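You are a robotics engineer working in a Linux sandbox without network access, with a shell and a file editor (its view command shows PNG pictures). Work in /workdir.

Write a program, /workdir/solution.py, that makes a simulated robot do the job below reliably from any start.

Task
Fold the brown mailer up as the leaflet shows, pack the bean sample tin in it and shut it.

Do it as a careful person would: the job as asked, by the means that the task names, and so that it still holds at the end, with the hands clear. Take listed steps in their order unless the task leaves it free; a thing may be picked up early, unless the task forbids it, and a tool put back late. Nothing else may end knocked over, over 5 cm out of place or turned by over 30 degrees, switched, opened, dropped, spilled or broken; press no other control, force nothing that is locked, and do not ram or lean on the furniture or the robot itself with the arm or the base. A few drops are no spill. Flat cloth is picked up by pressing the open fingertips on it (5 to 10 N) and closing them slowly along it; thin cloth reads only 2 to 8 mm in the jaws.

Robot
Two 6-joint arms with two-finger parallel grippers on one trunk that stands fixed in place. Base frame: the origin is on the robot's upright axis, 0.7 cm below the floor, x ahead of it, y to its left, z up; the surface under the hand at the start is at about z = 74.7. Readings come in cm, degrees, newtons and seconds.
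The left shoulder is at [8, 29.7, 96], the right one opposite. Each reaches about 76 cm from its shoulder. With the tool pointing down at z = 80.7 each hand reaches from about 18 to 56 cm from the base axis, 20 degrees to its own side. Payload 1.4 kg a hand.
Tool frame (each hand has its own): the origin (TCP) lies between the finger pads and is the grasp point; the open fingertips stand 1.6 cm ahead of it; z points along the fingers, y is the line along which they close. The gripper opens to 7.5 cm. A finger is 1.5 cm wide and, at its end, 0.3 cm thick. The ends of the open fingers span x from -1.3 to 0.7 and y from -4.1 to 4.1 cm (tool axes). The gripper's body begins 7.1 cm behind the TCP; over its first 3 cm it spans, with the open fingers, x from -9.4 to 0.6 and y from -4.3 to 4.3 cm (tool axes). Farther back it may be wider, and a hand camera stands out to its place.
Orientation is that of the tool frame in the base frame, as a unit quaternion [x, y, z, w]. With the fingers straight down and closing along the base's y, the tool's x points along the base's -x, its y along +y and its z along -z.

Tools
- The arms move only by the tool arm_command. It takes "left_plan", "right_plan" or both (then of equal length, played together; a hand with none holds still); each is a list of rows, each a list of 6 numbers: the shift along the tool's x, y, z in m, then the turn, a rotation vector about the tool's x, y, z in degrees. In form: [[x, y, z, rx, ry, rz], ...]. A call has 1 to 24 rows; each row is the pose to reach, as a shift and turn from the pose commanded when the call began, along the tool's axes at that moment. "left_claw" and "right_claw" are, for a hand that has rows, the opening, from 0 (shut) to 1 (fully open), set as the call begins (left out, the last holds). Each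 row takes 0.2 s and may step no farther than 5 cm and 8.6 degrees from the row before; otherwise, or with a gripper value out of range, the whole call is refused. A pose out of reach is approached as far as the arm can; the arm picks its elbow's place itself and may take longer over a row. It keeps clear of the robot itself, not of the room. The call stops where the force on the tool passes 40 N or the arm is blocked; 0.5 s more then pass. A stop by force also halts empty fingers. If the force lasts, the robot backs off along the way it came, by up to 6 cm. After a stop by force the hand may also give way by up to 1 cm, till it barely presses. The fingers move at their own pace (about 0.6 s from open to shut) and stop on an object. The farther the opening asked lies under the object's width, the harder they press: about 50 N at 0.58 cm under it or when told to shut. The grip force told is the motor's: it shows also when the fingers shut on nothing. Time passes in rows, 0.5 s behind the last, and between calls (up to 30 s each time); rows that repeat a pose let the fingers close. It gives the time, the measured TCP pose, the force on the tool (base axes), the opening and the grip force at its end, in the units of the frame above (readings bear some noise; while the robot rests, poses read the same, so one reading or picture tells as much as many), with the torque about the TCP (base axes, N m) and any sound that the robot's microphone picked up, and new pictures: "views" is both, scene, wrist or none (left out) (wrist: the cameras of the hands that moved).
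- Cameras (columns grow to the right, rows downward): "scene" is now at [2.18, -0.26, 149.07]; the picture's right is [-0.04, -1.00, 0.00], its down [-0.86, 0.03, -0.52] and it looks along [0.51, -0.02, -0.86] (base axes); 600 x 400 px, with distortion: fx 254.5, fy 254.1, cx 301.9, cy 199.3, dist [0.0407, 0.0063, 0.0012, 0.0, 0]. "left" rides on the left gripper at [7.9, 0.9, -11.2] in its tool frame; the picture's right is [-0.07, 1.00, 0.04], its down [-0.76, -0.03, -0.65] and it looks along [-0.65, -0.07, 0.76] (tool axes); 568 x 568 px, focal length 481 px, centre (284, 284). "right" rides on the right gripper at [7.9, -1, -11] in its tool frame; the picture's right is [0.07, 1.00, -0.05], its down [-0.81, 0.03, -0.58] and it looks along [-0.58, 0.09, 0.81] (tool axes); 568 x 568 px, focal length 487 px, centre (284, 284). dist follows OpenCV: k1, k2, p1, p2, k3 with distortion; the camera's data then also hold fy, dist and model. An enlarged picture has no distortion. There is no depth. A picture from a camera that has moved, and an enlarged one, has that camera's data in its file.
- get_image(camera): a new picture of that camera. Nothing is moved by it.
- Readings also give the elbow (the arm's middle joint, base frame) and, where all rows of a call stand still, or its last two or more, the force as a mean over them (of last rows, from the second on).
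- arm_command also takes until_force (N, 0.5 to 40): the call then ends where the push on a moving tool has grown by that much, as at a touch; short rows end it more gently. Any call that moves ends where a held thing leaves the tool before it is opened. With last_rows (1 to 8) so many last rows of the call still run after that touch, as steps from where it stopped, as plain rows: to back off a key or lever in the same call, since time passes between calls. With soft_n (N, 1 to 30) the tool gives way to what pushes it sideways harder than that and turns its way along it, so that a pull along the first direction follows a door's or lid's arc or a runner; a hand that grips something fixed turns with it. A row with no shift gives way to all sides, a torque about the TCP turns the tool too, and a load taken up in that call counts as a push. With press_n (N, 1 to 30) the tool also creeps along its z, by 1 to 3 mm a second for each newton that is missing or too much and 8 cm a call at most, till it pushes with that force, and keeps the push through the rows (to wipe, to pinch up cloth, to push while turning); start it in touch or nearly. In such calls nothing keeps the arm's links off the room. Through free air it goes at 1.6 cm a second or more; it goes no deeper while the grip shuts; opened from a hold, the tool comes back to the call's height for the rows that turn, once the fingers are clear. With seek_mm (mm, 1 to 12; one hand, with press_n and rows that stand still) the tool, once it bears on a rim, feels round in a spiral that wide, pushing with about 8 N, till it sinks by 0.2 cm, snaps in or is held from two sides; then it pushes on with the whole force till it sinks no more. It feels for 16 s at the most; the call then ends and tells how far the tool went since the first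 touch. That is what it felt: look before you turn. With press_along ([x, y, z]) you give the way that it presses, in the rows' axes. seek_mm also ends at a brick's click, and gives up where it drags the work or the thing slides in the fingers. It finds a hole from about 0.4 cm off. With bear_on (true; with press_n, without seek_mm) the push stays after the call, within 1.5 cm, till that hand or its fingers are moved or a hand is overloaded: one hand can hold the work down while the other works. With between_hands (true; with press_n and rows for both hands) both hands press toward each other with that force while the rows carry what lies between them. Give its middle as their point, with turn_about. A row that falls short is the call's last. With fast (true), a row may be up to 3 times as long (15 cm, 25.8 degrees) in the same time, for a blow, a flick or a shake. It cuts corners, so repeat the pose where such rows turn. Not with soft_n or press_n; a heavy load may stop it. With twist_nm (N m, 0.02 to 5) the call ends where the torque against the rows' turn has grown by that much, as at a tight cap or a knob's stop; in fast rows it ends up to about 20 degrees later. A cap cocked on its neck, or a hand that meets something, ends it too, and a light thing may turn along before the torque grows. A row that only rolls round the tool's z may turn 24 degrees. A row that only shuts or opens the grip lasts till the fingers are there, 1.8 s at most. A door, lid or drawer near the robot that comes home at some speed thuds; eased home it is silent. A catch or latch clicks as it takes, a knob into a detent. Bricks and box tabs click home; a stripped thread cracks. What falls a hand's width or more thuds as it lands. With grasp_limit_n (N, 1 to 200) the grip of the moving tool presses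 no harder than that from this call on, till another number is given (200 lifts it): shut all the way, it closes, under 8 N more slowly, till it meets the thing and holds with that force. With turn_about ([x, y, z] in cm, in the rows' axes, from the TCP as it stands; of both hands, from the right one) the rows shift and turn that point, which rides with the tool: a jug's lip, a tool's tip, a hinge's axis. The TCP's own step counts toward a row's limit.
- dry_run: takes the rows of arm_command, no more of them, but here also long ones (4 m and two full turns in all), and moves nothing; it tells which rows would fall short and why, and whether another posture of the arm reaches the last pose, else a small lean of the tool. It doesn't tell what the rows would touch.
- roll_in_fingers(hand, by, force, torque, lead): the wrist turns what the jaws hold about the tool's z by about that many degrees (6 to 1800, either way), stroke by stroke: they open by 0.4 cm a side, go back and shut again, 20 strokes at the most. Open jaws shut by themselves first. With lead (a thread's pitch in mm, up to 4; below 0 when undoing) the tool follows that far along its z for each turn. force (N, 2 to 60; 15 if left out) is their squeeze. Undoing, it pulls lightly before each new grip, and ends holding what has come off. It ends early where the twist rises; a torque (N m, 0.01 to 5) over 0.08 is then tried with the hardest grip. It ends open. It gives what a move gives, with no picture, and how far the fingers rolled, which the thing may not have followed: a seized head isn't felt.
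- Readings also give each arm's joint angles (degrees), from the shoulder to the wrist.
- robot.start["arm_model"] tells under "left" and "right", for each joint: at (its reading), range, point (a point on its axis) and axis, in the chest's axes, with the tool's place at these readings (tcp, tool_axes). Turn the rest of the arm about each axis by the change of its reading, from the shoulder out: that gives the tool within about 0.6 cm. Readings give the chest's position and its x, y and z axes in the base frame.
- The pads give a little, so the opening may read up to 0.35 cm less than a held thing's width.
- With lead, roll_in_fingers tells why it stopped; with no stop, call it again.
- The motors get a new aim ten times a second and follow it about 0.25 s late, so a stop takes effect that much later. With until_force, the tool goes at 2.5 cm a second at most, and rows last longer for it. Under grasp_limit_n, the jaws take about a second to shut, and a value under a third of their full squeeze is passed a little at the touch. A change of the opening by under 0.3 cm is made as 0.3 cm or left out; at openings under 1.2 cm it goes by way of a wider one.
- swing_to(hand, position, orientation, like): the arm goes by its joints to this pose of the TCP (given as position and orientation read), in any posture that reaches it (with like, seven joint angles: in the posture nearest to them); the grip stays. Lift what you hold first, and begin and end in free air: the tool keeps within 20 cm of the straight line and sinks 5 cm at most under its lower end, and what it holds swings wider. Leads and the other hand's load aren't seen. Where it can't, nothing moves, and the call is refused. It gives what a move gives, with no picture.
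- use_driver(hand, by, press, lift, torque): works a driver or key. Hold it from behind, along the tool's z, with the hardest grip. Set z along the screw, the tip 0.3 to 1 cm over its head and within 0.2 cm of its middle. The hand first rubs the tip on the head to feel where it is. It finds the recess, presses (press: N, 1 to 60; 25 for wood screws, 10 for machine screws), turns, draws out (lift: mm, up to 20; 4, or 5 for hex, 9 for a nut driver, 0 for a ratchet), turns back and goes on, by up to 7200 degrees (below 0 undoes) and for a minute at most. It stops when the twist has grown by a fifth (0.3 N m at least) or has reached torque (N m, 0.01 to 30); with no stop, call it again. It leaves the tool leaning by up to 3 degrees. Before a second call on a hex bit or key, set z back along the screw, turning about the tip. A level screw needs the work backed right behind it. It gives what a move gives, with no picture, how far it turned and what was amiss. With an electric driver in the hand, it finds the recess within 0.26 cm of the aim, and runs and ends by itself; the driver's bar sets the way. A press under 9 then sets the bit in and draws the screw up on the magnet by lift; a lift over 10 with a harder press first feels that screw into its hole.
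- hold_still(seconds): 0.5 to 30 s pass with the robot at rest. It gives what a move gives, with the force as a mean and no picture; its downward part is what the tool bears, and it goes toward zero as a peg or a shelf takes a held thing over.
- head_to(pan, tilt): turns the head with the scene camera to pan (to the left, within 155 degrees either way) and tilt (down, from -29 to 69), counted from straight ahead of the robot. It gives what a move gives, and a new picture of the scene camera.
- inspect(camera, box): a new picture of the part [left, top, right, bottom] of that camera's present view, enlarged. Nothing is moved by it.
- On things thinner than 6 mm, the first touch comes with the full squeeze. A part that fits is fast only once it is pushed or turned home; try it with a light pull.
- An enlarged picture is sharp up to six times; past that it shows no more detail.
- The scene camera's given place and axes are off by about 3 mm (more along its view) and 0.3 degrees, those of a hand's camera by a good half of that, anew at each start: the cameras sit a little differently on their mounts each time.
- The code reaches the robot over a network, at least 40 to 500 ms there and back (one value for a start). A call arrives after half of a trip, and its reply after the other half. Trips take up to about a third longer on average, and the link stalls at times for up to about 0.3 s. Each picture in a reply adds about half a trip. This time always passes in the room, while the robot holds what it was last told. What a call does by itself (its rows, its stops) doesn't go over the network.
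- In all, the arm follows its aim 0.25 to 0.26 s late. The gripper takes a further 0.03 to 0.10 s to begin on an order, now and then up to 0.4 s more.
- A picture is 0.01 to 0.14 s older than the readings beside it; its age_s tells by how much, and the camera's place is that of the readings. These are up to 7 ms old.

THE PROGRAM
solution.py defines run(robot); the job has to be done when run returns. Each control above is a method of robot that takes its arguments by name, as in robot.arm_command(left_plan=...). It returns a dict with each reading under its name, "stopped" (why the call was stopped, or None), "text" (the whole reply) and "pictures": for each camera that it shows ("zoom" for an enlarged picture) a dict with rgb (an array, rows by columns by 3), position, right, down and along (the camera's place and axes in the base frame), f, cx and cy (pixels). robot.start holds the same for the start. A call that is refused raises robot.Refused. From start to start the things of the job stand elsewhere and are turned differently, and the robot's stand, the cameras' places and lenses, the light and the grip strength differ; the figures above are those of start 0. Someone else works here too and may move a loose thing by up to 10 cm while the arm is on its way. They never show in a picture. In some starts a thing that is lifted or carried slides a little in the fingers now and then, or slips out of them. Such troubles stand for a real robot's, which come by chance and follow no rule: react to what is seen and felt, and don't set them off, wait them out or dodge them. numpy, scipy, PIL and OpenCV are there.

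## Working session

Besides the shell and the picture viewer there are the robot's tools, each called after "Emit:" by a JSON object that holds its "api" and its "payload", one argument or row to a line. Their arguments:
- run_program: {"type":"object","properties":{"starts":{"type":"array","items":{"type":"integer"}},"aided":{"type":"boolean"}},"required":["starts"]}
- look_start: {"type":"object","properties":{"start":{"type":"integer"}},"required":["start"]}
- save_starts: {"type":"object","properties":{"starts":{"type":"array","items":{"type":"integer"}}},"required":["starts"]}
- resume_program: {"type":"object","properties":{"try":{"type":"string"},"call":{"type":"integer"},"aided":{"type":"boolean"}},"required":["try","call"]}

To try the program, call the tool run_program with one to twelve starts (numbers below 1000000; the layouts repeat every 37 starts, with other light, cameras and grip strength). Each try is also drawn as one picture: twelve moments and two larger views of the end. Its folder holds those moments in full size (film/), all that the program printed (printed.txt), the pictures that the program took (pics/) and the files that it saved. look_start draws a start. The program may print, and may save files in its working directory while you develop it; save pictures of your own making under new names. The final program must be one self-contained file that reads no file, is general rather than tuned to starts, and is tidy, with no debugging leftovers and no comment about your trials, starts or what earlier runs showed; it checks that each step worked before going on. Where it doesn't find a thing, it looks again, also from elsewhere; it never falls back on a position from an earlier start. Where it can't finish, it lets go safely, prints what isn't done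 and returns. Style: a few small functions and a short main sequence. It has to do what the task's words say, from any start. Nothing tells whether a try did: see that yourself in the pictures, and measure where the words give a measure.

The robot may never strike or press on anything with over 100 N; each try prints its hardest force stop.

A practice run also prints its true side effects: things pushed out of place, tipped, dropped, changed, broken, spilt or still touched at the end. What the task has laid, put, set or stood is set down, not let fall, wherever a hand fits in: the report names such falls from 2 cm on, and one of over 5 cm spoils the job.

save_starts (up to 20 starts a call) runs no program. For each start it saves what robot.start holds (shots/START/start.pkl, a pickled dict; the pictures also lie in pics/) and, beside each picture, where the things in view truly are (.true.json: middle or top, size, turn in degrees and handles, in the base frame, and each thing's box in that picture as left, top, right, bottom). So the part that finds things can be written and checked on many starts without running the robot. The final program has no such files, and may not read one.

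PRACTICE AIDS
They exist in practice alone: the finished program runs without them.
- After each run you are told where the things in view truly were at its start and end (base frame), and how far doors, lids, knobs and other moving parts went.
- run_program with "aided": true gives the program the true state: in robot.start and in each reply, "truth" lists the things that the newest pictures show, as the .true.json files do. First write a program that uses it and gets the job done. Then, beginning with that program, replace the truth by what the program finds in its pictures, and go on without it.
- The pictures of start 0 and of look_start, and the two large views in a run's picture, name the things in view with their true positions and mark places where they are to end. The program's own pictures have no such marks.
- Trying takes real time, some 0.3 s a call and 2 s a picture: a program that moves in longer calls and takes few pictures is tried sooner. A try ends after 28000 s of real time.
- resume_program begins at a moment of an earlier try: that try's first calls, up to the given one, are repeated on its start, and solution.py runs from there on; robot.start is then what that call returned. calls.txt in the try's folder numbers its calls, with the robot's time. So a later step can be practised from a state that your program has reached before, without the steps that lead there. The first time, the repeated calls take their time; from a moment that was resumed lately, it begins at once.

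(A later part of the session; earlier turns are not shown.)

Emit:
{"api": "run_program", "payload": {
  "starts": [0,1,2,4,6,8,10,12,16,17,18,19],
  "aided": true
}}

```text
start 0: the program ran to its end; ended at 1850 s after 712 calls; force stops 0; side effects: none; picture: runs/107_start0/film.png
truly, at the start (base frame, cm): brown mailer middle [40.6, 20.1, 74.8], turned -98.0 degrees; bean sample tin middle [40.4, -21.3, 76.4], turned -19.0 degrees; brown mailer inside top [41.0, 20.1, 75.0], turned -98.0 degrees; brown mailer front wall middle [30.9, 21.6, 74.8], turned to 0.0 degrees (shut 90.0, open 0.0); brown mailer right inner wall middle [37.6, -0.6, 74.8], turned to 0.0 degrees (shut 90.0, open 0.0); brown mailer right wall top middle [38.0, 2.8, 74.8], turned to 0.0 degrees (shut 90.0, open 0.0); brown mailer right front ear middle [29.1, 8.2, 74.8], turned to -0.0 degrees (shut 90.0, open 0.0); brown mailer left front ear middle [33.0, 34.9, 74.8], turned to -0.0 degrees (shut 90.0, open 0.0); brown mailer right outer wall middle [38.6, 6.3, 74.8], turned to 0.0 degrees (shut 90.0, open 0.0); brown mailer left outer wall middle [42.6, 34.0, 74.8], turned to 0.0 degrees (shut 90.0, open 0.0); brown mailer left wall top middle [43.1, 37.4, 74.8], turned to 0.0 degrees (shut 90.0, open 0.0); brown mailer left inner wall middle [43.6, 40.8, 74.8], turned to 0.0 degrees (shut 90.0, open 0.0); brown mailer back wall middle [50.3, 18.7, 74.8], turned to -0.0 degrees (shut 90.0, open 0.0); brown mailer right back ear middle [48.2, 5.4, 74.8], turned to 0.0 degrees (shut 90.0, open 0.0); brown mailer left back ear middle [52.1, 32.1, 74.8], turned to 0.0 degrees (shut 90.0, open 0.0); brown mailer lid middle [59.8, 17.3, 74.8], turned to -0.0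 degrees (shut 90.0, open 0.0)
truly, at the end (base frame, cm): brown mailer middle [41.8, 2.9, 74.8], turned -89.0 degrees
truly, parts that move: brown mailer front wall turns from 90 (shut) to 0 (open) degrees: 0 at the start, 0 to 92 on the way, 89.3 at the end; brown mailer right inner wall turns from 90 (shut) to 0 (open) degrees: 0 at the start, 0 to 109.5 on the way, 88.3 at the end; brown mailer right wall top turns from 90 (shut) to 0 (open) degrees: 0 at the start, 0 to 100.2 on the way, 91.1 at the end; brown mailer right front ear turns from 90 (shut) to 0 (open) degrees: -0 at the start, -0.2 to 164.4 on the way, 89.6 at the end; brown mailer left front ear turns from 90 (shut) to 0 (open) degrees: -0 at the start, -0 to 164.7 on the way, 89.6 at the end; brown mailer right outer wall turns from 90 (shut) to 0 (open) degrees: 0 at the start, 0 to 90.4 on the way, 89.6 at the end; brown mailer left outer wall turns from 90 (shut) to 0 (open) degrees: 0 at the start, -0.1 to 90.5 on the way, 89.6 at the end; brown mailer left wall top turns from 90 (shut) to 0 (open) degrees: 0 at the start, -0.3 to 109.4 on the way, 92.2 at the end
END 2463s

start 1: the program ran to its end; ended at 669 s after 297 calls; force stops 1, the hardest at 40 N; side effects: none; picture: runs/107_start1/film.png
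truly, at the start (base frame, cm): brown mailer middle [41.1, 19.9, 73.4], turned -22.0 degrees; bean sample tin middle [69.8, 0.4, 75.0], turned -65.0 degrees; brown mailer inside top [41.3, 20.3, 73.6], turned -22.0 degrees; brown mailer left outer wall middle [28.2, 25.2, 73.4], turned to 0.0 degrees (shut 90.0, open 0.0); brown mailer left wall top middle [25.0, 26.5, 73.4], turned to 0.0 degrees (shut 90.0, open 0.0); brown mailer left front ear middle [25.0, 16.1, 73.4], turned to -0.0 degrees (shut 90.0, open 0.0); brown mailer left back ear middle [32.3, 34.0, 73.4], turned to 0.0 degrees (shut 90.0, open 0.0); brown mailer left inner wall middle [21.8, 27.8, 73.4], turned to 0.0 degrees (shut 90.0, open 0.0); brown mailer front wall middle [37.4, 10.8, 73.4], turned to 0.0 degrees (shut 90.0, open 0.0); brown mailer back wall middle [44.9, 29.0, 73.4], turned to -0.0 degrees (shut 90.0, open 0.0); brown mailer left lid wing middle [37.4, 42.6, 73.4], turned to 0.0 degrees (shut 90.0, open 0.0); brown mailer right front ear middle [49.9, 5.8, 73.4], turned to -0.0 degrees (shut 90.0, open 0.0); brown mailer lid middle [48.5, 37.9, 73.4], turned to -0.0 degrees (shut 90.0, open 0.0); brown mailer right outer wall middle [54.1, 14.6, 73.4], turned to 0.0 degrees (shut 90.0, open 0.0); brown mailer right back ear middle [57.3, 23.7, 73.4], turned to 0.0 degrees (shut 90.0, open 0.0); brown mailer right wall top middle [57.3, 13.2, 73.4], turned to 0.0 degrees (shut 90.0, open 0.0)
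truly, at the end (base frame, cm): brown mailer middle [44.6, 9.5, 75.1], turned -99.0 degrees; bean sample tin middle [59.6, -16.5, 75.0], turned -59.0 degrees; brown mailer inside top [45.0, 9.4, 75.1], turned -99.0 degrees; brown mailer right back ear middle [51.8, -5.3, 73.5], turned to 0.7 degrees (shut 90.0, open 0.0); brown mailer right outer wall middle [42.4, -4.3, 75.1], turned to 1.1 degrees (shut 90.0, open 0.0); brown mailer left front ear middle [40.0, 23.2, 80.3], turned to 38.7 degrees (shut 90.0, open 0.0); brown mailer front wall middle [36.4, 10.8, 79.2], turned to 39.4 degrees (shut 90.0, open 0.0); brown mailer right wall top middle [41.9, -7.8, 75.2], turned to 0.1 degrees (shut 90.0, open 0.0); brown mailer back wall middle [54.1, 8.0, 73.4], turned to 14.2 degrees (shut 90.0, open 0.0); brown mailer right inner wall middle [41.4, -11.2, 75.3], turned to 0.0 degrees (shut 90.0, open 0.0); brown mailer left outer wall middle [46.8, 23.3, 75.1], turned to 0.4 degrees (shut 90.0, open 0.0); brown mailer right lid wing middle [61.9, -5.5, 73.5], turned to 1.2 degrees (shut 90.0, open 0.0); brown mailer right front ear middle [34.3, -2.5, 79.1], turned to -0.3 degrees (shut 90.0, open 0.0); brown mailer left wall top middle [47.4, 26.8, 75.1], turned to -0.1 degrees (shut 90.0, open 0.0); brown mailer left back ear middle [56.1, 21.3, 73.5], turned to 0.6 degrees (shut 90.0, open 0.0); brown mailer lid middle [63.6, 6.5, 73.4], turned to 0.2 degrees (shut 90.0, open 0.0)
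truly, parts that move: brown mailer left outer wall turns from 90 (shut) to 0 (open) degrees: 0 at the start, 0 to 0.8 on the way, 0.4 at the end; brown mailer left wall top turns from 90 (shut) to 0 (open) degrees: 0 at the start, -0.1 to 0.3 on the way, -0.1 at the end; brown mailer left front ear turns from 90 (shut) to 0 (open) degrees: -0 at the start, -0 to 70.2 on the way, 38.7 at the end; brown mailer left back ear turns from 90 (shut) to 0 (open) degrees: 0 at the start, 0 to 0.6 on the way, 0.6 at the end; brown mailer left inner wall turns from 90 (shut) to 0 (open) degrees: 0 at the start, 0 to 0 on the way, -0 at the end; brown mailer front wall turns from 90 (shut) to 0 (open) degrees: 0 at the start, 0 to 77.9 on the way, 39.4 at the end; brown mailer back wall turns from 90 (shut) to 0 (open) degrees: -0 at the start, -0 to 50.8 on the way, 14.2 at the end; brown mailer left lid wing turns from 90 (shut) to 0 (open) degrees: 0 at the start, 0 to 0.1 on the way, 0.1 at the end
EXC Failed('the left hand was stopped on its way') [('main', 2072), ('raise_walls', 1882), ('ensure', 1825), ('look', 1770), ('park', 828), ('travel', 822)]
END 585s

start 2: the program ran to its end; ended at 1756 s after 656 calls; force stops 0; side effects: none; picture: runs/107_start2/film.png
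truly, at the start (base frame, cm): brown mailer middle [27.5, 22.9, 74.2], turned -75.0 degrees; bean sample tin middle [63.4, 22.1, 75.8], turned 79.0 degrees; brown mailer inside top [27.9, 23.0, 74.4], turned -75.0 degrees; brown mailer right inner wall middle [33.0, 2.7, 74.2], turned to 0.0 degrees (shut 90.0, open 0.0); brown mailer right wall top middle [32.1, 6.0, 74.2], turned to 0.0 degrees (shut 90.0, open 0.0); brown mailer right front ear middle [21.7, 7.4, 74.2], turned to -0.0 degrees (shut 90.0, open 0.0); brown mailer right outer wall middle [31.2, 9.4, 74.2], turned to 0.0 degrees (shut 90.0, open 0.0); brown mailer left outer wall middle [23.9, 36.4, 74.2], turned to 0.0 degrees (shut 90.0, open 0.0); brown mailer left back ear middle [33.3, 38.5, 74.2], turned to 0.0 degrees (shut 90.0, open 0.0); brown mailer left wall top middle [22.9, 39.8, 74.2], turned to 0.0 degrees (shut 90.0, open 0.0); brown mailer left inner wall middle [22.0, 43.1, 74.2], turned to 0.0 degrees (shut 90.0, open 0.0); brown mailer right back ear middle [40.4, 12.4, 74.2], turned to 0.0 degrees (shut 90.0, open 0.0); brown mailer front wall middle [18.1, 20.3, 74.2], turned to 0.0 degrees (shut 90.0, open 0.0); brown mailer left lid wing middle [43.3, 39.7, 74.2], turned to 0.0 degrees (shut 90.0, open 0.0); brown mailer back wall middle [37.0, 25.5, 74.2], turned to -0.0 degrees (shut 90.0, open 0.0); brown mailer lid middle [46.3, 28.0, 74.2], turned to -0.0 degrees (shut 90.0, open 0.0)
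truly, at the end (base frame, cm): brown mailer middle [42.4, 10.4, 74.2], turned -87.0 degrees; bean sample tin middle [64.8, -11.3, 75.8], turned 21.0 degrees; brown mailer inside top [42.8, 10.5, 74.4], turned -87.0 degrees; leaflet middle [43.8, 64.9, 87.4], turned -28.0 degrees
truly, parts that move: brown mailer right inner wall turns from 90 (shut) to 0 (open) degrees: 0 at the start, 0 to 111.8 on the way, 54.4 at the end; brown mailer right wall top turns from 90 (shut) to 0 (open) degrees: 0 at the start, 0 to 124.5 on the way, 53.7 at the end; brown mailer right front ear turns from 90 (shut) to 0 (open) degrees: -0 at the start, -0 to 169.2 on the way, 90.3 at the end; brown mailer right outer wall turns from 90 (shut) to 0 (open) degrees: 0 at the start, 0 to 90.5 on the way, 47.4 at the end; brown mailer left outer wall turns from 90 (shut) to 0 (open) degrees: 0 at the start, 0 to 6.3 on the way, 0.6 at the end; brown mailer left back ear turns from 90 (shut) to 0 (open) degrees: 0 at the start, -4.9 to 169.7 on the way, 92.4 at the end; brown mailer left wall top turns from 90 (shut) to 0 (open) degrees: 0 at the start, -0.4 to 2.3 on the way, -0.1 at the end; brown mailer left inner wall turns from 90 (shut) to 0 (open) degrees: 0 at the start, 0 to 2 on the way, 0.1 at the end
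EXC KeyError('dev stop at lock the right wall') [('main', 2072), ('fold_sides', 1931), ('ensure', 1818), ('begin', 2025)]
END 2354s

start 4: the program ran to its end; ended at 2046 s after 815 calls; force stops 0; side effects: none; picture: runs/107_start4/film.png
truly, at the start (base frame, cm): brown mailer middle [34.8, 10.8, 73.6], turned -18.0 degrees; bean sample tin middle [58.4, -18.2, 75.2], turned 92.0 degrees; brown mailer inside top [34.9, 11.2, 73.8], turned -18.0 degrees; brown mailer back wall middle [37.9, 20.1, 73.6], turned to -0.0 degrees (shut 90.0, open 0.0); brown mailer left back ear middle [25.0, 24.3, 73.6], turned to 0.0 degrees (shut 90.0, open 0.0); brown mailer lid middle [40.9, 29.3, 73.6], turned to -0.0 degrees (shut 90.0, open 0.0); brown mailer right back ear middle [50.6, 15.7, 73.6], turned to 0.0 degrees (shut 90.0, open 0.0); brown mailer left outer wall middle [21.5, 15.2, 73.6], turned to 0.0 degrees (shut 90.0, open 0.0); brown mailer front wall middle [31.7, 1.5, 73.6], turned to 0.0 degrees (shut 90.0, open 0.0); brown mailer right outer wall middle [48.0, 6.4, 73.6], turned to 0.0 degrees (shut 90.0, open 0.0); brown mailer left lid wing middle [29.5, 33.2, 73.6], turned to 0.0 degrees (shut 90.0, open 0.0); brown mailer right wall top middle [51.3, 5.3, 73.6], turned to 0.0 degrees (shut 90.0, open 0.0); brown mailer right lid wing middle [52.4, 25.6, 73.6], turned to 0.0 degrees (shut 90.0, open 0.0); brown mailer left front ear middle [18.9, 5.9, 73.6], turned to -0.0 degrees (shut 90.0, open 0.0); brown mailer right front ear middle [44.5, -2.6, 73.6], turned to -0.0 degrees (shut 90.0, open 0.0); brown mailer right inner wall middle [54.6, 4.2, 73.6], turned to 0.0 degrees (shut 90.0, open 0.0)
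truly, at the end (base frame, cm): brown mailer middle [42.3, 2.3, 73.6], turned -89.0 degrees; bean sample tin middle [41.6, 2.9, 75.5], turned -88.0 degrees; brown mailer inside top [42.7, 2.3, 73.8], turned -89.0 degrees
truly, parts that move: brown mailer back wall turns from 90 (shut) to 0 (open) degrees: -0 at the start, -0 to 138.5 on the way, 90.9 at the end; brown mailer left back ear turns from 90 (shut) to 0 (open) degrees: 0 at the start, -5 to 172 on the way, 89.6 at the end; brown mailer lid turns from 90 (shut) to 0 (open) degrees: -0 at the start, -21 to 91.1 on the way, 91.1 at the end; brown mailer right back ear turns from 90 (shut) to 0 (open) degrees: 0 at the start, -1.2 to 159.9 on the way, 89.6 at the end; brown mailer left outer wall turns from 90 (shut) to 0 (open) degrees: 0 at the start, 0 to 90.5 on the way, 89.6 at the end; brown mailer front wall turns from 90 (shut) to 0 (open) degrees: 0 at the start, 0 to 92 on the way, 89.4 at the end; brown mailer right outer wall turns from 90 (shut) to 0 (open) degrees: 0 at the start, -0.5 to 90.4 on the way, 89.6 at the end; brown mailer left lid wing turns from 90 (shut) to 0 (open) degrees: 0 at the start, 0 to 165.2 on the way, 91.2 at the end
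END 2632s

start 6: the program ran to its end; ended at 2302 s after 807 calls; force stops 0; side effects: none; picture: runs/107_start6/film.png
truly, at the start (base frame, cm): brown mailer middle [45.3, -1.1, 73.2], turned -55.0 degrees; bean sample tin middle [64.2, -27.4, 74.8], turned 135.0 degrees; brown mailer inside top [45.6, -0.9, 73.4], turned -55.0 degrees; brown mailer left front ear middle [29.7, 4.4, 73.2], turned to -0.0 degrees (shut 90.0, open 0.0); brown mailer left wall top middle [35.3, 13.2, 73.2], turned to 0.0 degrees (shut 90.0, open 0.0); brown mailer left outer wall middle [37.3, 10.4, 73.2], turned to 0.0 degrees (shut 90.0, open 0.0); brown mailer left inner wall middle [33.3, 16.1, 73.2], turned to 0.0 degrees (shut 90.0, open 0.0); brown mailer right front ear middle [45.1, -17.7, 73.2], turned to -0.0 degrees (shut 90.0, open 0.0); brown mailer front wall middle [37.3, -6.7, 73.2], turned to 0.0 degrees (shut 90.0, open 0.0); brown mailer left back ear middle [45.5, 15.5, 73.2], turned to 0.0 degrees (shut 90.0, open 0.0); brown mailer right outer wall middle [53.3, -12.5, 73.2], turned to 0.0 degrees (shut 90.0, open 0.0); brown mailer right wall top middle [55.3, -15.4, 73.2], turned to 0.0 degrees (shut 90.0, open 0.0); brown mailer back wall middle [53.4, 4.5, 73.2], turned to -0.0 degrees (shut 90.0, open 0.0); brown mailer right inner wall middle [57.3, -18.2, 73.2], turned to 0.0 degrees (shut 90.0, open 0.0); brown mailer left lid wing middle [54.5, 20.0, 73.2], turned to 0.0 degrees (shut 90.0, open 0.0); brown mailer lid middle [61.2, 10.1, 73.2], turned to -0.0 degrees (shut 90.0, open 0.0)
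truly, at the end (base frame, cm): brown mailer middle [42.8, 1.8, 73.2], turned -90.0 degrees
truly, parts that move: brown mailer left front ear turns from 90 (shut) to 0 (open) degrees: -0 at the start, -0 to 167.2 on the way, 89.8 at the end; brown mailer left wall top turns from 90 (shut) to 0 (open) degrees: 0 at the start, -0.3 to 100.8 on the way, 90.9 at the end; brown mailer left outer wall turns from 90 (shut) to 0 (open) degrees: 0 at the start, 0 to 90.5 on the way, 89.6 at the end; brown mailer left inner wall turns from 90 (shut) to 0 (open) degrees: 0 at the start, 0 to 110.8 on the way, 88.5 at the end; brown mailer right front ear turns from 90 (shut) to 0 (open) degrees: -0 at the start, -0 to 166.7 on the way, 89.6 at the end; brown mailer front wall turns from 90 (shut) to 0 (open) degrees: 0 at the start, 0 to 92 on the way, 89.2 at the end; brown mailer left back ear turns from 90 (shut) to 0 (open) degrees: 0 at the start, -5.6 to 168.1 on the way, 90 at the end; brown mailer right outer wall turns from 90 (shut) to 0 (open) degrees: 0 at the start, 0 to 90.4 on the way, 89.6 at the end
END 2883s

start 8: the program ran to its end; ended at 2168 s after 779 calls; force stops 0; side effects: none; picture: runs/107_start8/film.png
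truly, at the start (base frame, cm): brown mailer middle [32.1, 0.8, 73.3], turned -41.0 degrees; bean sample tin middle [55.7, -23.4, 74.9], turned -167.0 degrees; brown mailer inside top [32.3, 1.1, 73.5], turned -41.0 degrees; brown mailer left outer wall middle [21.6, 10.1, 73.3], turned to 0.0 degrees (shut 90.0, open 0.0); brown mailer left wall top middle [18.9, 12.4, 73.3], turned to 0.0 degrees (shut 90.0, open 0.0); brown mailer left back ear middle [28.3, 17.0, 73.3], turned to 0.0 degrees (shut 90.0, open 0.0); brown mailer left inner wall middle [16.4, 14.6, 73.3], turned to 0.0 degrees (shut 90.0, open 0.0); brown mailer back wall middle [38.6, 8.2, 73.3], turned to -0.0 degrees (shut 90.0, open 0.0); brown mailer front wall middle [25.6, -6.5, 73.3], turned to 0.0 degrees (shut 90.0, open 0.0); brown mailer left lid wing middle [36.0, 23.5, 73.3], turned to 0.0 degrees (shut 90.0, open 0.0); brown mailer lid middle [44.9, 15.4, 73.3], turned to -0.0 degrees (shut 90.0, open 0.0); brown mailer right outer wall middle [42.6, -8.4, 73.3], turned to 0.0 degrees (shut 90.0, open 0.0); brown mailer right back ear middle [48.6, -0.8, 73.3], turned to 0.0 degrees (shut 90.0, open 0.0); brown mailer right front ear middle [35.8, -15.4, 73.3], turned to -0.0 degrees (shut 90.0, open 0.0); brown mailer right wall top middle [45.2, -10.7, 73.3], turned to 0.0 degrees (shut 90.0, open 0.0); brown mailer right lid wing middle [54.1, 7.6, 73.3], turned to 0.0 degrees (shut 90.0, open 0.0)
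truly, at the end (base frame, cm): brown mailer middle [40.4, 0.1, 73.3], turned -90.0 degrees; bean sample tin middle [39.9, 0.8, 75.2], turned -90.0 degrees; brown mailer inside top [40.8, 0.1, 73.5], turned -90.0 degrees
truly, parts that move: brown mailer left outer wall turns from 90 (shut) to 0 (open) degrees: 0 at the start, -0.3 to 90.5 on the way, 89.6 at the end; brown mailer left wall top turns from 90 (shut) to 0 (open) degrees: 0 at the start, -0.3 to 101.9 on the way, 91.5 at the end; brown mailer left back ear turns from 90 (shut) to 0 (open) degrees: 0 at the start, -5.6 to 172 on the way, 89.6 at the end; brown mailer left inner wall turns from 90 (shut) to 0 (open) degrees: 0 at the start, 0 to 107.3 on the way, 87.8 at the end; brown mailer back wall turns from 90 (shut) to 0 (open) degrees: -0 at the start, -0 to 138.7 on the way, 90.8 at the end; brown mailer front wall turns from 90 (shut) to 0 (open) degrees: 0 at the start, 0 to 92.1 on the way, 89.4 at the end; brown mailer left lid wing turns from 90 (shut) to 0 (open) degrees: 0 at the start, -0.4 to 163.7 on the way, 92.1 at the end; brown mailer lid turns from 90 (shut) to 0 (open) degrees: -0 at the start, -21.7 to 91.3 on the way, 91.2 at the end
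END 2921s

start 10: the program ran to its end; ended at 1864 s after 725 calls; force stops 0; side effects: none; picture: runs/107_start10/film.png
truly, at the start (base frame, cm): brown mailer middle [43.0, 7.8, 73.7], turned -48.0 degrees; bean sample tin middle [70.7, 3.5, 75.3], turned 148.0 degrees; brown mailer inside top [43.3, 8.1, 73.9], turned -48.0 degrees; brown mailer left wall top middle [31.2, 20.8, 73.7], turned to 0.0 degrees (shut 90.0, open 0.0); brown mailer left inner wall middle [28.9, 23.3, 73.7], turned to 0.0 degrees (shut 90.0, open 0.0); brown mailer left outer wall middle [33.6, 18.2, 73.7], turned to 0.0 degrees (shut 90.0, open 0.0); brown mailer left back ear middle [41.1, 24.3, 73.7], turned to 0.0 degrees (shut 90.0, open 0.0); brown mailer left front ear middle [26.8, 11.3, 73.7], turned to -0.0 degrees (shut 90.0, open 0.0); brown mailer front wall middle [35.8, 1.3, 73.7], turned to 0.0 degrees (shut 90.0, open 0.0); brown mailer left lid wing middle [49.4, 30.0, 73.7], turned to 0.0 degrees (shut 90.0, open 0.0); brown mailer right front ear middle [44.9, -8.6, 73.7], turned to -0.0 degrees (shut 90.0, open 0.0); brown mailer back wall middle [50.3, 14.4, 73.7], turned to -0.0 degrees (shut 90.0, open 0.0); brown mailer lid middle [57.4, 20.9, 73.7], turned to -0.0 degrees (shut 90.0, open 0.0); brown mailer right outer wall middle [52.4, -2.5, 73.7], turned to 0.0 degrees (shut 90.0, open 0.0); brown mailer right wall top middle [54.7, -5.1, 73.7], turned to 0.0 degrees (shut 90.0, open 0.0); brown mailer right inner wall middle [57.1, -7.6, 73.7], turned to 0.0 degrees (shut 90.0, open 0.0)
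truly, at the end (base frame, cm): brown mailer middle [42.2, 8.6, 73.7], turned -88.0 degrees; bean sample tin middle [41.8, 9.7, 75.6], turned -89.0 degrees; brown mailer inside top [42.6, 8.6, 73.9], turned -88.0 degrees
truly, parts that move: brown mailer left wall top turns from 90 (shut) to 0 (open) degrees: 0 at the start, -0.3 to 105.9 on the way, 91.5 at the end; brown mailer left inner wall turns from 90 (shut) to 0 (open) degrees: 0 at the start, 0 to 109.1 on the way, 87.8 at the end; brown mailer left outer wall turns from 90 (shut) to 0 (open) degrees: 0 at the start, -1.3 to 90.5 on the way, 89.6 at the end; brown mailer left back ear turns from 90 (shut) to 0 (open) degrees: 0 at the start, -5.5 to 168.3 on the way, 89.6 at the end; brown mailer left front ear turns from 90 (shut) to 0 (open) degrees: -0 at the start, -0 to 165.2 on the way, 89.6 at the end; brown mailer front wall turns from 90 (shut) to 0 (open) degrees: 0 at the start, 0 to 92 on the way, 89.5 at the end; brown mailer left lid wing turns from 90 (shut) to 0 (open) degrees: 0 at the start, 0 to 165.7 on the way, 91.6 at the end; brown mailer right front ear turns from 90 (shut) to 0 (open) degrees: -0 at the start, -0 to 166.3 on the way, 89.6 at the end
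EXC KeyError('dev stop at fold the lid') [('main', 2072), ('shut', 1953), ('fold', 1847), ('ensure', 1818), ('begin', 2025)]
END 2530s

start 12: the program ran to its end; ended at 1488 s after 630 calls; force stops 0; side effects: none; picture: runs/107_start12/film.png
truly, at the start (base frame, cm): brown mailer middle [44.6, 0.9, 73.5], turned -33.0 degrees; bean sample tin middle [73.0, -34.0, 75.0], turned -172.0 degrees; brown mailer inside top [44.9, 1.3, 73.6], turned -33.0 degrees; brown mailer left wall top middle [30.1, 10.6, 73.5], turned to 0.0 degrees (shut 90.0, open 0.0); brown mailer left outer wall middle [33.0, 8.7, 73.5], turned to 0.0 degrees (shut 90.0, open 0.0); brown mailer left inner wall middle [27.2, 12.5, 73.5], turned to 0.0 degrees (shut 90.0, open 0.0); brown mailer left back ear middle [38.7, 16.4, 73.5], turned to 0.0 degrees (shut 90.0, open 0.0); brown mailer left front ear middle [28.1, 0.3, 73.5], turned to -0.0 degrees (shut 90.0, open 0.0); brown mailer back wall middle [50.1, 9.1, 73.5], turned to -0.0 degrees (shut 90.0, open 0.0); brown mailer left lid wing middle [45.4, 23.9, 73.5], turned to 0.0 degrees (shut 90.0, open 0.0); brown mailer front wall middle [39.2, -7.2, 73.5], turned to 0.0 degrees (shut 90.0, open 0.0); brown mailer lid middle [55.4, 17.2, 73.5], turned to -0.0 degrees (shut 90.0, open 0.0); brown mailer right front ear middle [50.6, -14.6, 73.5], turned to -0.0 degrees (shut 90.0, open 0.0); brown mailer right outer wall middle [56.3, -6.8, 73.5], turned to 0.0 degrees (shut 90.0, open 0.0); brown mailer right back ear middle [61.2, 1.6, 73.5], turned to 0.0 degrees (shut 90.0, open 0.0); brown mailer tuck flap middle [60.5, 24.9, 73.5], turned to -0.0 degrees (shut 90.0, open 0.0)
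truly, at the end (base frame, cm): brown mailer middle [40.9, 1.8, 73.5], turned -91.0 degrees; bean sample tin middle [62.2, -25.7, 75.0], turned -171.0 degrees; brown mailer inside top [41.3, 1.8, 73.6], turned -91.0 degrees
truly, parts that move: brown mailer left wall top turns from 90 (shut) to 0 (open) degrees: 0 at the start, -0.3 to 106.5 on the way, 91 at the end; brown mailer left outer wall turns from 90 (shut) to 0 (open) degrees: 0 at the start, -0.2 to 90.5 on the way, 89.6 at the end; brown mailer left inner wall turns from 90 (shut) to 0 (open) degrees: 0 at the start, 0 to 108.2 on the way, 88.3 at the end; brown mailer left back ear turns from 90 (shut) to 0 (open) degrees: 0 at the start, -5.3 to 171.6 on the way, 89.6 at the end; brown mailer left front ear turns from 90 (shut) to 0 (open) degrees: -0 at the start, -0 to 166.9 on the way, 89.6 at the end; brown mailer back wall turns from 90 (shut) to 0 (open) degrees: -0 at the start, -0 to 138.7 on the way, 89.1 at the end; brown mailer left lid wing turns from 90 (shut) to 0 (open) degrees: 0 at the start, 0 to 0.1 on the way, 0.1 at the end; brown mailer front wall turns from 90 (shut) to 0 (open) degrees: 0 at the start, 0 to 92 on the way, 89.7 at the end
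EXC Failed('could not pack the tin') [('main', 2072), ('pack', 1940), ('ensure', 1827)]
END 1944s

start 16: the program ran to its end; ended at 1763 s after 698 calls; force stops 0; side effects: none; picture: runs/107_start16/film.png
truly, at the start (base frame, cm): brown mailer middle [29.7, 18.2, 74.1], turned -30.0 degrees; bean sample tin middle [66.8, 13.7, 75.7], turned 26.0 degrees; brown mailer inside top [29.9, 18.5, 74.3], turned -30.0 degrees; brown mailer left back ear middle [22.8, 33.3, 74.1], turned to 0.0 degrees (shut 90.0, open 0.0); brown mailer left outer wall middle [17.6, 25.1, 74.1], turned to 0.0 degrees (shut 90.0, open 0.0); brown mailer back wall middle [34.6, 26.7, 74.1], turned to -0.0 degrees (shut 90.0, open 0.0); brown mailer left lid wing middle [29.0, 41.2, 74.1], turned to 0.0 degrees (shut 90.0, open 0.0); brown mailer lid middle [39.4, 35.0, 74.1], turned to -0.0 degrees (shut 90.0, open 0.0); brown mailer front wall middle [24.8, 9.7, 74.1], turned to 0.0 degrees (shut 90.0, open 0.0); brown mailer tuck flap middle [44.0, 43.1, 74.1], turned to -0.0 degrees (shut 90.0, open 0.0); brown mailer right back ear middle [46.2, 19.8, 74.1], turned to 0.0 degrees (shut 90.0, open 0.0); brown mailer right lid wing middle [49.9, 29.1, 74.1], turned to 0.0 degrees (shut 90.0, open 0.0); brown mailer right outer wall middle [41.8, 11.2, 74.1], turned to 0.0 degrees (shut 90.0, open 0.0); brown mailer right wall top middle [44.9, 9.4, 74.1], turned to 0.0 degrees (shut 90.0, open 0.0); brown mailer right front ear middle [36.6, 3.0, 74.1], turned to -0.0 degrees (shut 90.0, open 0.0); brown mailer right inner wall middle [47.8, 7.7, 74.1], turned to 0.0 degrees (shut 90.0, open 0.0)
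truly, at the end (base frame, cm): brown mailer middle [42.4, 8.1, 74.1], turned -86.0 degrees; bean sample tin middle [41.9, 8.9, 76.0], turned 93.0 degrees
truly, parts that move: brown mailer left back ear turns from 90 (shut) to 0 (open) degrees: 0 at the start, -5.3 to 167 on the way, 89.6 at the end; brown mailer left outer wall turns from 90 (shut) to 0 (open) degrees: 0 at the start, 0 to 90.5 on the way, 89.6 at the end; brown mailer back wall turns from 90 (shut) to 0 (open) degrees: -0 at the start, -0 to 138.8 on the way, 90.8 at the end; brown mailer left lid wing turns from 90 (shut) to 0 (open) degrees: 0 at the start, 0 to 165 on the way, 92.5 at the end; brown mailer lid turns from 90 (shut) to 0 (open) degrees: -0 at the start, -21.7 to 91.3 on the way, 91.3 at the end; brown mailer front wall turns from 90 (shut) to 0 (open) degrees: 0 at the start, 0 to 92 on the way, 89.5 at the end; brown mailer tuck flap turns from 90 (shut) to 0 (open) degrees: -0 at the start, -0.9 to 114.4 on the way, 88.3 at the end; brown mailer right back ear turns from 90 (shut) to 0 (open) degrees: 0 at the start, -1.3 to 160.3 on the way, 89.6 at the end
END 2405s

start 17: the program ran to its end; ended at 2261 s after 853 calls; force stops 0; side effects: none; picture: runs/107_start17/film.png
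truly, at the start (base frame, cm): brown mailer middle [30.7, 11.9, 74.5], turned -9.0 degrees; bean sample tin middle [59.6, -8.2, 76.1], turned -93.0 degrees; brown mailer inside top [30.7, 12.3, 74.7], turned -9.0 degrees; brown mailer lid middle [33.6, 31.1, 74.5], turned to -0.0 degrees (shut 90.0, open 0.0); brown mailer right lid wing middle [45.6, 29.5, 74.5], turned to 0.0 degrees (shut 90.0, open 0.0); brown mailer back wall middle [32.2, 21.6, 74.5], turned to -0.0 degrees (shut 90.0, open 0.0); brown mailer right back ear middle [45.5, 19.4, 74.5], turned to 0.0 degrees (shut 90.0, open 0.0); brown mailer tuck flap middle [35.0, 40.3, 74.5], turned to -0.0 degrees (shut 90.0, open 0.0); brown mailer left lid wing middle [21.7, 33.1, 74.5], turned to 0.0 degrees (shut 90.0, open 0.0); brown mailer left back ear middle [18.8, 23.6, 74.5], turned to 0.0 degrees (shut 90.0, open 0.0); brown mailer front wall middle [29.2, 2.3, 74.5], turned to 0.0 degrees (shut 90.0, open 0.0); brown mailer right outer wall middle [44.5, 9.8, 74.5], turned to 0.0 degrees (shut 90.0, open 0.0); brown mailer right wall top middle [47.9, 9.3, 74.5], turned to 0.0 degrees (shut 90.0, open 0.0); leaflet middle [57.4, 48.3, 87.6], turned -42.0 degrees; brown mailer left front ear middle [15.9, 4.4, 74.5], turned to -0.0 degrees (shut 90.0, open 0.0); brown mailer right inner wall middle [51.3, 8.7, 74.5], turned to 0.0 degrees (shut 90.0, open 0.0)
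truly, at the end (base frame, cm): brown mailer middle [40.2, 1.2, 74.5], turned -94.0 degrees; bean sample tin middle [40.1, 2.0, 76.4], turned 86.0 degrees; brown mailer inside top [40.6, 1.2, 74.7], turned -94.0 degrees
truly, parts that move: brown mailer lid turns from 90 (shut) to 0 (open) degrees: -0 at the start, -25.5 to 91.4 on the way, 91.3 at the end; brown mailer right lid wing turns from 90 (shut) to 0 (open) degrees: 0 at the start, 0 to 163.9 on the way, 91.1 at the end; brown mailer back wall turns from 90 (shut) to 0 (open) degrees: -0 at the start, -0 to 139 on the way, 90.7 at the end; brown mailer right back ear turns from 90 (shut) to 0 (open) degrees: 0 at the start, -2.5 to 161.6 on the way, 89.6 at the end; brown mailer tuck flap turns from 90 (shut) to 0 (open) degrees: -0 at the start, -0.5 to 111.1 on the way, 88.2 at the end; brown mailer left lid wing turns from 90 (shut) to 0 (open) degrees: 0 at the start, 0 to 165 on the way, 92.4 at the end; brown mailer left back ear turns from 90 (shut) to 0 (open) degrees: 0 at the start, -5.6 to 152.1 on the way, 89.6 at the end; brown mailer front wall turns from 90 (shut) to 0 (open) degrees: 0 at the start, 0 to 92 on the way, 89.3 at the end
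END 2875s

start 18: the program ran to its end; ended at 1461 s after 550 calls; force stops 0; side effects: none; picture: runs/107_start18/film.png
truly, at the start (base frame, cm): brown mailer middle [36.6, 10.4, 73.9], turned -54.0 degrees; bean sample tin middle [54.8, -18.5, 75.4], turned -71.0 degrees; brown mailer inside top [36.9, 10.6, 74.0], turned -54.0 degrees; brown mailer left outer wall middle [28.3, 21.6, 73.9], turned to 0.0 degrees (shut 90.0, open 0.0); brown mailer left back ear middle [36.4, 27.0, 73.9], turned to 0.0 degrees (shut 90.0, open 0.0); brown mailer left wall top middle [26.2, 24.5, 73.9], turned to 0.0 degrees (shut 90.0, open 0.0); brown mailer left inner wall middle [24.2, 27.2, 73.9], turned to 0.0 degrees (shut 90.0, open 0.0); brown mailer back wall middle [44.5, 16.2, 73.9], turned to -0.0 degrees (shut 90.0, open 0.0); brown mailer left front ear middle [20.8, 15.5, 73.9], turned to -0.0 degrees (shut 90.0, open 0.0); brown mailer left lid wing middle [45.2, 31.7, 73.9], turned to 0.0 degrees (shut 90.0, open 0.0); brown mailer front wall middle [28.8, 4.6, 73.9], turned to 0.0 degrees (shut 90.0, open 0.0); brown mailer lid middle [52.3, 21.9, 73.9], turned to -0.0 degrees (shut 90.0, open 0.0); brown mailer right back ear middle [52.4, 5.3, 73.9], turned to 0.0 degrees (shut 90.0, open 0.0); brown mailer right outer wall middle [44.9, -0.9, 73.9], turned to 0.0 degrees (shut 90.0, open 0.0); brown mailer tuck flap middle [59.7, 27.4, 73.9], turned to -0.0 degrees (shut 90.0, open 0.0); brown mailer right lid wing middle [59.6, 12.3, 73.9], turned to 0.0 degrees (shut 90.0, open 0.0)
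truly, at the end (base frame, cm): brown mailer middle [43.2, 2.8, 73.9], turned -87.0 degrees; bean sample tin middle [57.0, -29.0, 75.4], turned -46.0 degrees; brown mailer inside top [43.6, 2.8, 74.0], turned -87.0 degrees
truly, parts that move: brown mailer left outer wall turns from 90 (shut) to 0 (open) degrees: 0 at the start, 0 to 4.6 on the way, 0 at the end; brown mailer left back ear turns from 90 (shut) to 0 (open) degrees: 0 at the start, -4.9 to 172 on the way, 94.5 at the end; brown mailer left wall top turns from 90 (shut) to 0 (open) degrees: 0 at the start, -0.4 to 2.9 on the way, -0.1 at the end; brown mailer left inner wall turns from 90 (shut) to 0 (open) degrees: 0 at the start, 0 to 2.6 on the way, 0.1 at the end; brown mailer back wall turns from 90 (shut) to 0 (open) degrees: -0 at the start, -0 to 138.4 on the way, 73.2 at the end; brown mailer left front ear turns from 90 (shut) to 0 (open) degrees: -0 at the start, -0 to 169.1 on the way, 92.5 at the end; brown mailer left lid wing turns from 90 (shut) to 0 (open) degrees: 0 at the start, 0 to 0.1 on the way, 0.1 at the end; brown mailer front wall turns from 90 (shut) to 0 (open) degrees: 0 at the start, 0 to 92 on the way, 56.1 at the end
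EXC KeyError('dev stop at lock the right wall') [('main', 2072), ('fold_sides', 1931), ('ensure', 1818), ('begin', 2025)]
END 2026s

start 19: the program ran to its end; ended at 1881 s after 750 calls; force stops 0; side effects: none; picture: runs/107_start19/film.png
truly, at the start (base frame, cm): brown mailer middle [32.3, 12.7, 74.6], turned -45.0 degrees; bean sample tin middle [65.0, 18.4, 76.1], turned 39.0 degrees; brown mailer inside top [32.6, 13.0, 74.7], turned -45.0 degrees; brown mailer right front ear middle [35.0, -3.7, 74.6], turned to -0.0 degrees (shut 90.0, open 0.0); brown mailer front wall middle [25.4, 5.8, 74.6], turned to 0.0 degrees (shut 90.0, open 0.0); brown mailer right outer wall middle [42.2, 2.8, 74.6], turned to 0.0 degrees (shut 90.0, open 0.0); brown mailer left back ear middle [29.6, 29.1, 74.6], turned to 0.0 degrees (shut 90.0, open 0.0); brown mailer right wall top middle [44.6, 0.3, 74.6], turned to 0.0 degrees (shut 90.0, open 0.0); brown mailer left lid wing middle [37.7, 35.1, 74.6], turned to 0.0 degrees (shut 90.0, open 0.0); brown mailer left outer wall middle [22.4, 22.6, 74.6], turned to 0.0 degrees (shut 90.0, open 0.0); brown mailer left wall top middle [20.0, 25.1, 74.6], turned to 0.0 degrees (shut 90.0, open 0.0); brown mailer right inner wall middle [47.1, -2.1, 74.6], turned to 0.0 degrees (shut 90.0, open 0.0); brown mailer left inner wall middle [17.5, 27.5, 74.6], turned to 0.0 degrees (shut 90.0, open 0.0); brown mailer back wall middle [39.2, 19.6, 74.6], turned to -0.0 degrees (shut 90.0, open 0.0); brown mailer lid middle [46.1, 26.4, 74.6], turned to -0.0 degrees (shut 90.0, open 0.0); brown mailer right back ear middle [48.7, 10.0, 74.6], turned to 0.0 degrees (shut 90.0, open 0.0)
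truly, at the end (base frame, cm): brown mailer middle [42.3, 1.4, 74.6], turned -88.0 degrees; bean sample tin middle [41.7, 2.2, 76.4], turned 92.0 degrees; leaflet middle [51.6, 54.8, 87.7], turned -39.0 degrees
truly, parts that move: brown mailer right front ear turns from 90 (shut) to 0 (open) degrees: -0 at the start, -0.3 to 165.1 on the way, 89.6 at the end; brown mailer front wall turns from 90 (shut) to 0 (open) degrees: 0 at the start, 0 to 92 on the way, 89.4 at the end; brown mailer right outer wall turns from 90 (shut) to 0 (open) degrees: 0 at the start, 0 to 90.4 on the way, 89.6 at the end; brown mailer left back ear turns from 90 (shut) to 0 (open) degrees: 0 at the start, -5.3 to 165.6 on the way, 89.6 at the end; brown mailer right wall top turns from 90 (shut) to 0 (open) degrees: 0 at the start, 0 to 106 on the way, 90.9 at the end; brown mailer left lid wing turns from 90 (shut) to 0 (open) degrees: 0 at the start, 0 to 163.9 on the way, 89.1 at the end; brown mailer left outer wall turns from 90 (shut) to 0 (open) degrees: 0 at the start, -0.1 to 90.5 on the way, 89.6 at the end; brown mailer left wall top turns from 90 (shut) to 0 (open) degrees: 0 at the start, -0.3 to 99.9 on the way, 90.3 at the end
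END 2428s
```

```bash
cd /workdir && cat ft && for s in 0 1 2 4 6 8 10 12 16 17 18 19; do echo "== $s: $(grep -c '^##' runs/107_start$s/full.txt) aims"; grep -E '^(Trying|While|EXC)' runs/107_start$s/full.txt | cut -c1-150; done
```

```text
#!/bin/sh
# ft run start [from-pattern] [to-pattern]; T=1 shows traces, VI=1 vision
sed -n "/${3:-bias\|^from}/,/${4:-^END}/p" /workdir/runs/$1_start$2/full.txt | grep -v '^EXC\|^END' | if [ -n "$T" ]; then cat; else grep -v '~ x'; fi | if [ -n "$VI" ]; then cat; else sed 's/| vision.*//'; fi | sed 's/out of reach, approached as far as the arm can//; s/  */ /g; s/\[ /[/g; s/\. / /g; s/\.\]/]/g; s/ \]/]/g; s/-0 /0 /g; s/ tilt 0//; s/fold the //; s/\([^0-9]\)0\./\1./g' | cut -c1-${W:-170}
== 0: 33 aims
== 1: 9 aims
Trying to fold the back: the left hand strayed from its way
While letting go: the left hand was stopped on its way
While letting go: the left hand was stopped on its way
While letting go: the left hand was stopped on its way
Trying to raise the front and back wall: the left hand was stopped on its way
While letting go: the left hand was stopped on its way
While letting go: the left hand was stopped on its way
While letting go: the left hand was stopped on its way
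EXC Failed('the left hand was stopped on its way') [('main', 2072), ('raise_walls', 1882), ('ensure', 1825), ('look', 1770), ('park', 828), ('travel',
== 2: 33 aims
Trying to fold the back: the card is not in the left fingers
Trying to raise the front and back wall: could not fold the back
Trying to lock the right wall: the right hand strayed from its way
EXC KeyError('dev stop at lock the right wall') [('main', 2072), ('fold_sides', 1931), ('ensure', 1818), ('begin', 2025)]
== 4: 40 aims
Trying to fold the back: the card is not in the left fingers
Trying to raise the front and back wall: could not fold the back
Trying to fold the back: the card is not in the left fingers
Trying to raise the front and back wall: could not fold the back
== 6: 37 aims
Trying to fold the back: the card is not in the left fingers
Trying to raise the front and back wall: could not fold the back
== 8: 36 aims
Trying to fold the back: the left hand strayed from its way
== 10: 33 aims
EXC KeyError('dev stop at fold the lid') [('main', 2072), ('shut', 1953), ('fold', 1847), ('ensure', 1818), ('begin', 2025)]
== 12: 29 aims
Trying to pack the tin: the fingers did not land on what they were to slide
Trying to pack the tin: the tin is not where it was
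Trying to pack the tin: the tin is not where it was
Trying to pack the tin: the tin is not where it was
Trying to pack the tin: the tin is not where it was
EXC Failed('could not pack the tin') [('main', 2072), ('pack', 1940), ('ensure', 1827)]
== 16: 32 aims
== 17: 42 aims
Trying to fold the back: the card is not in the left fingers
Trying to raise the front and back wall: could not fold the back
Trying to fold the back: the card is not in the left fingers
Trying to raise the front and back wall: could not fold the back
== 18: 23 aims
Trying to lock the right wall: the right hand strayed from its way
EXC KeyError('dev stop at lock the right wall') [('main', 2072), ('fold_sides', 1931), ('ensure', 1818), ('begin', 2025)]
== 19: 34 aims
```

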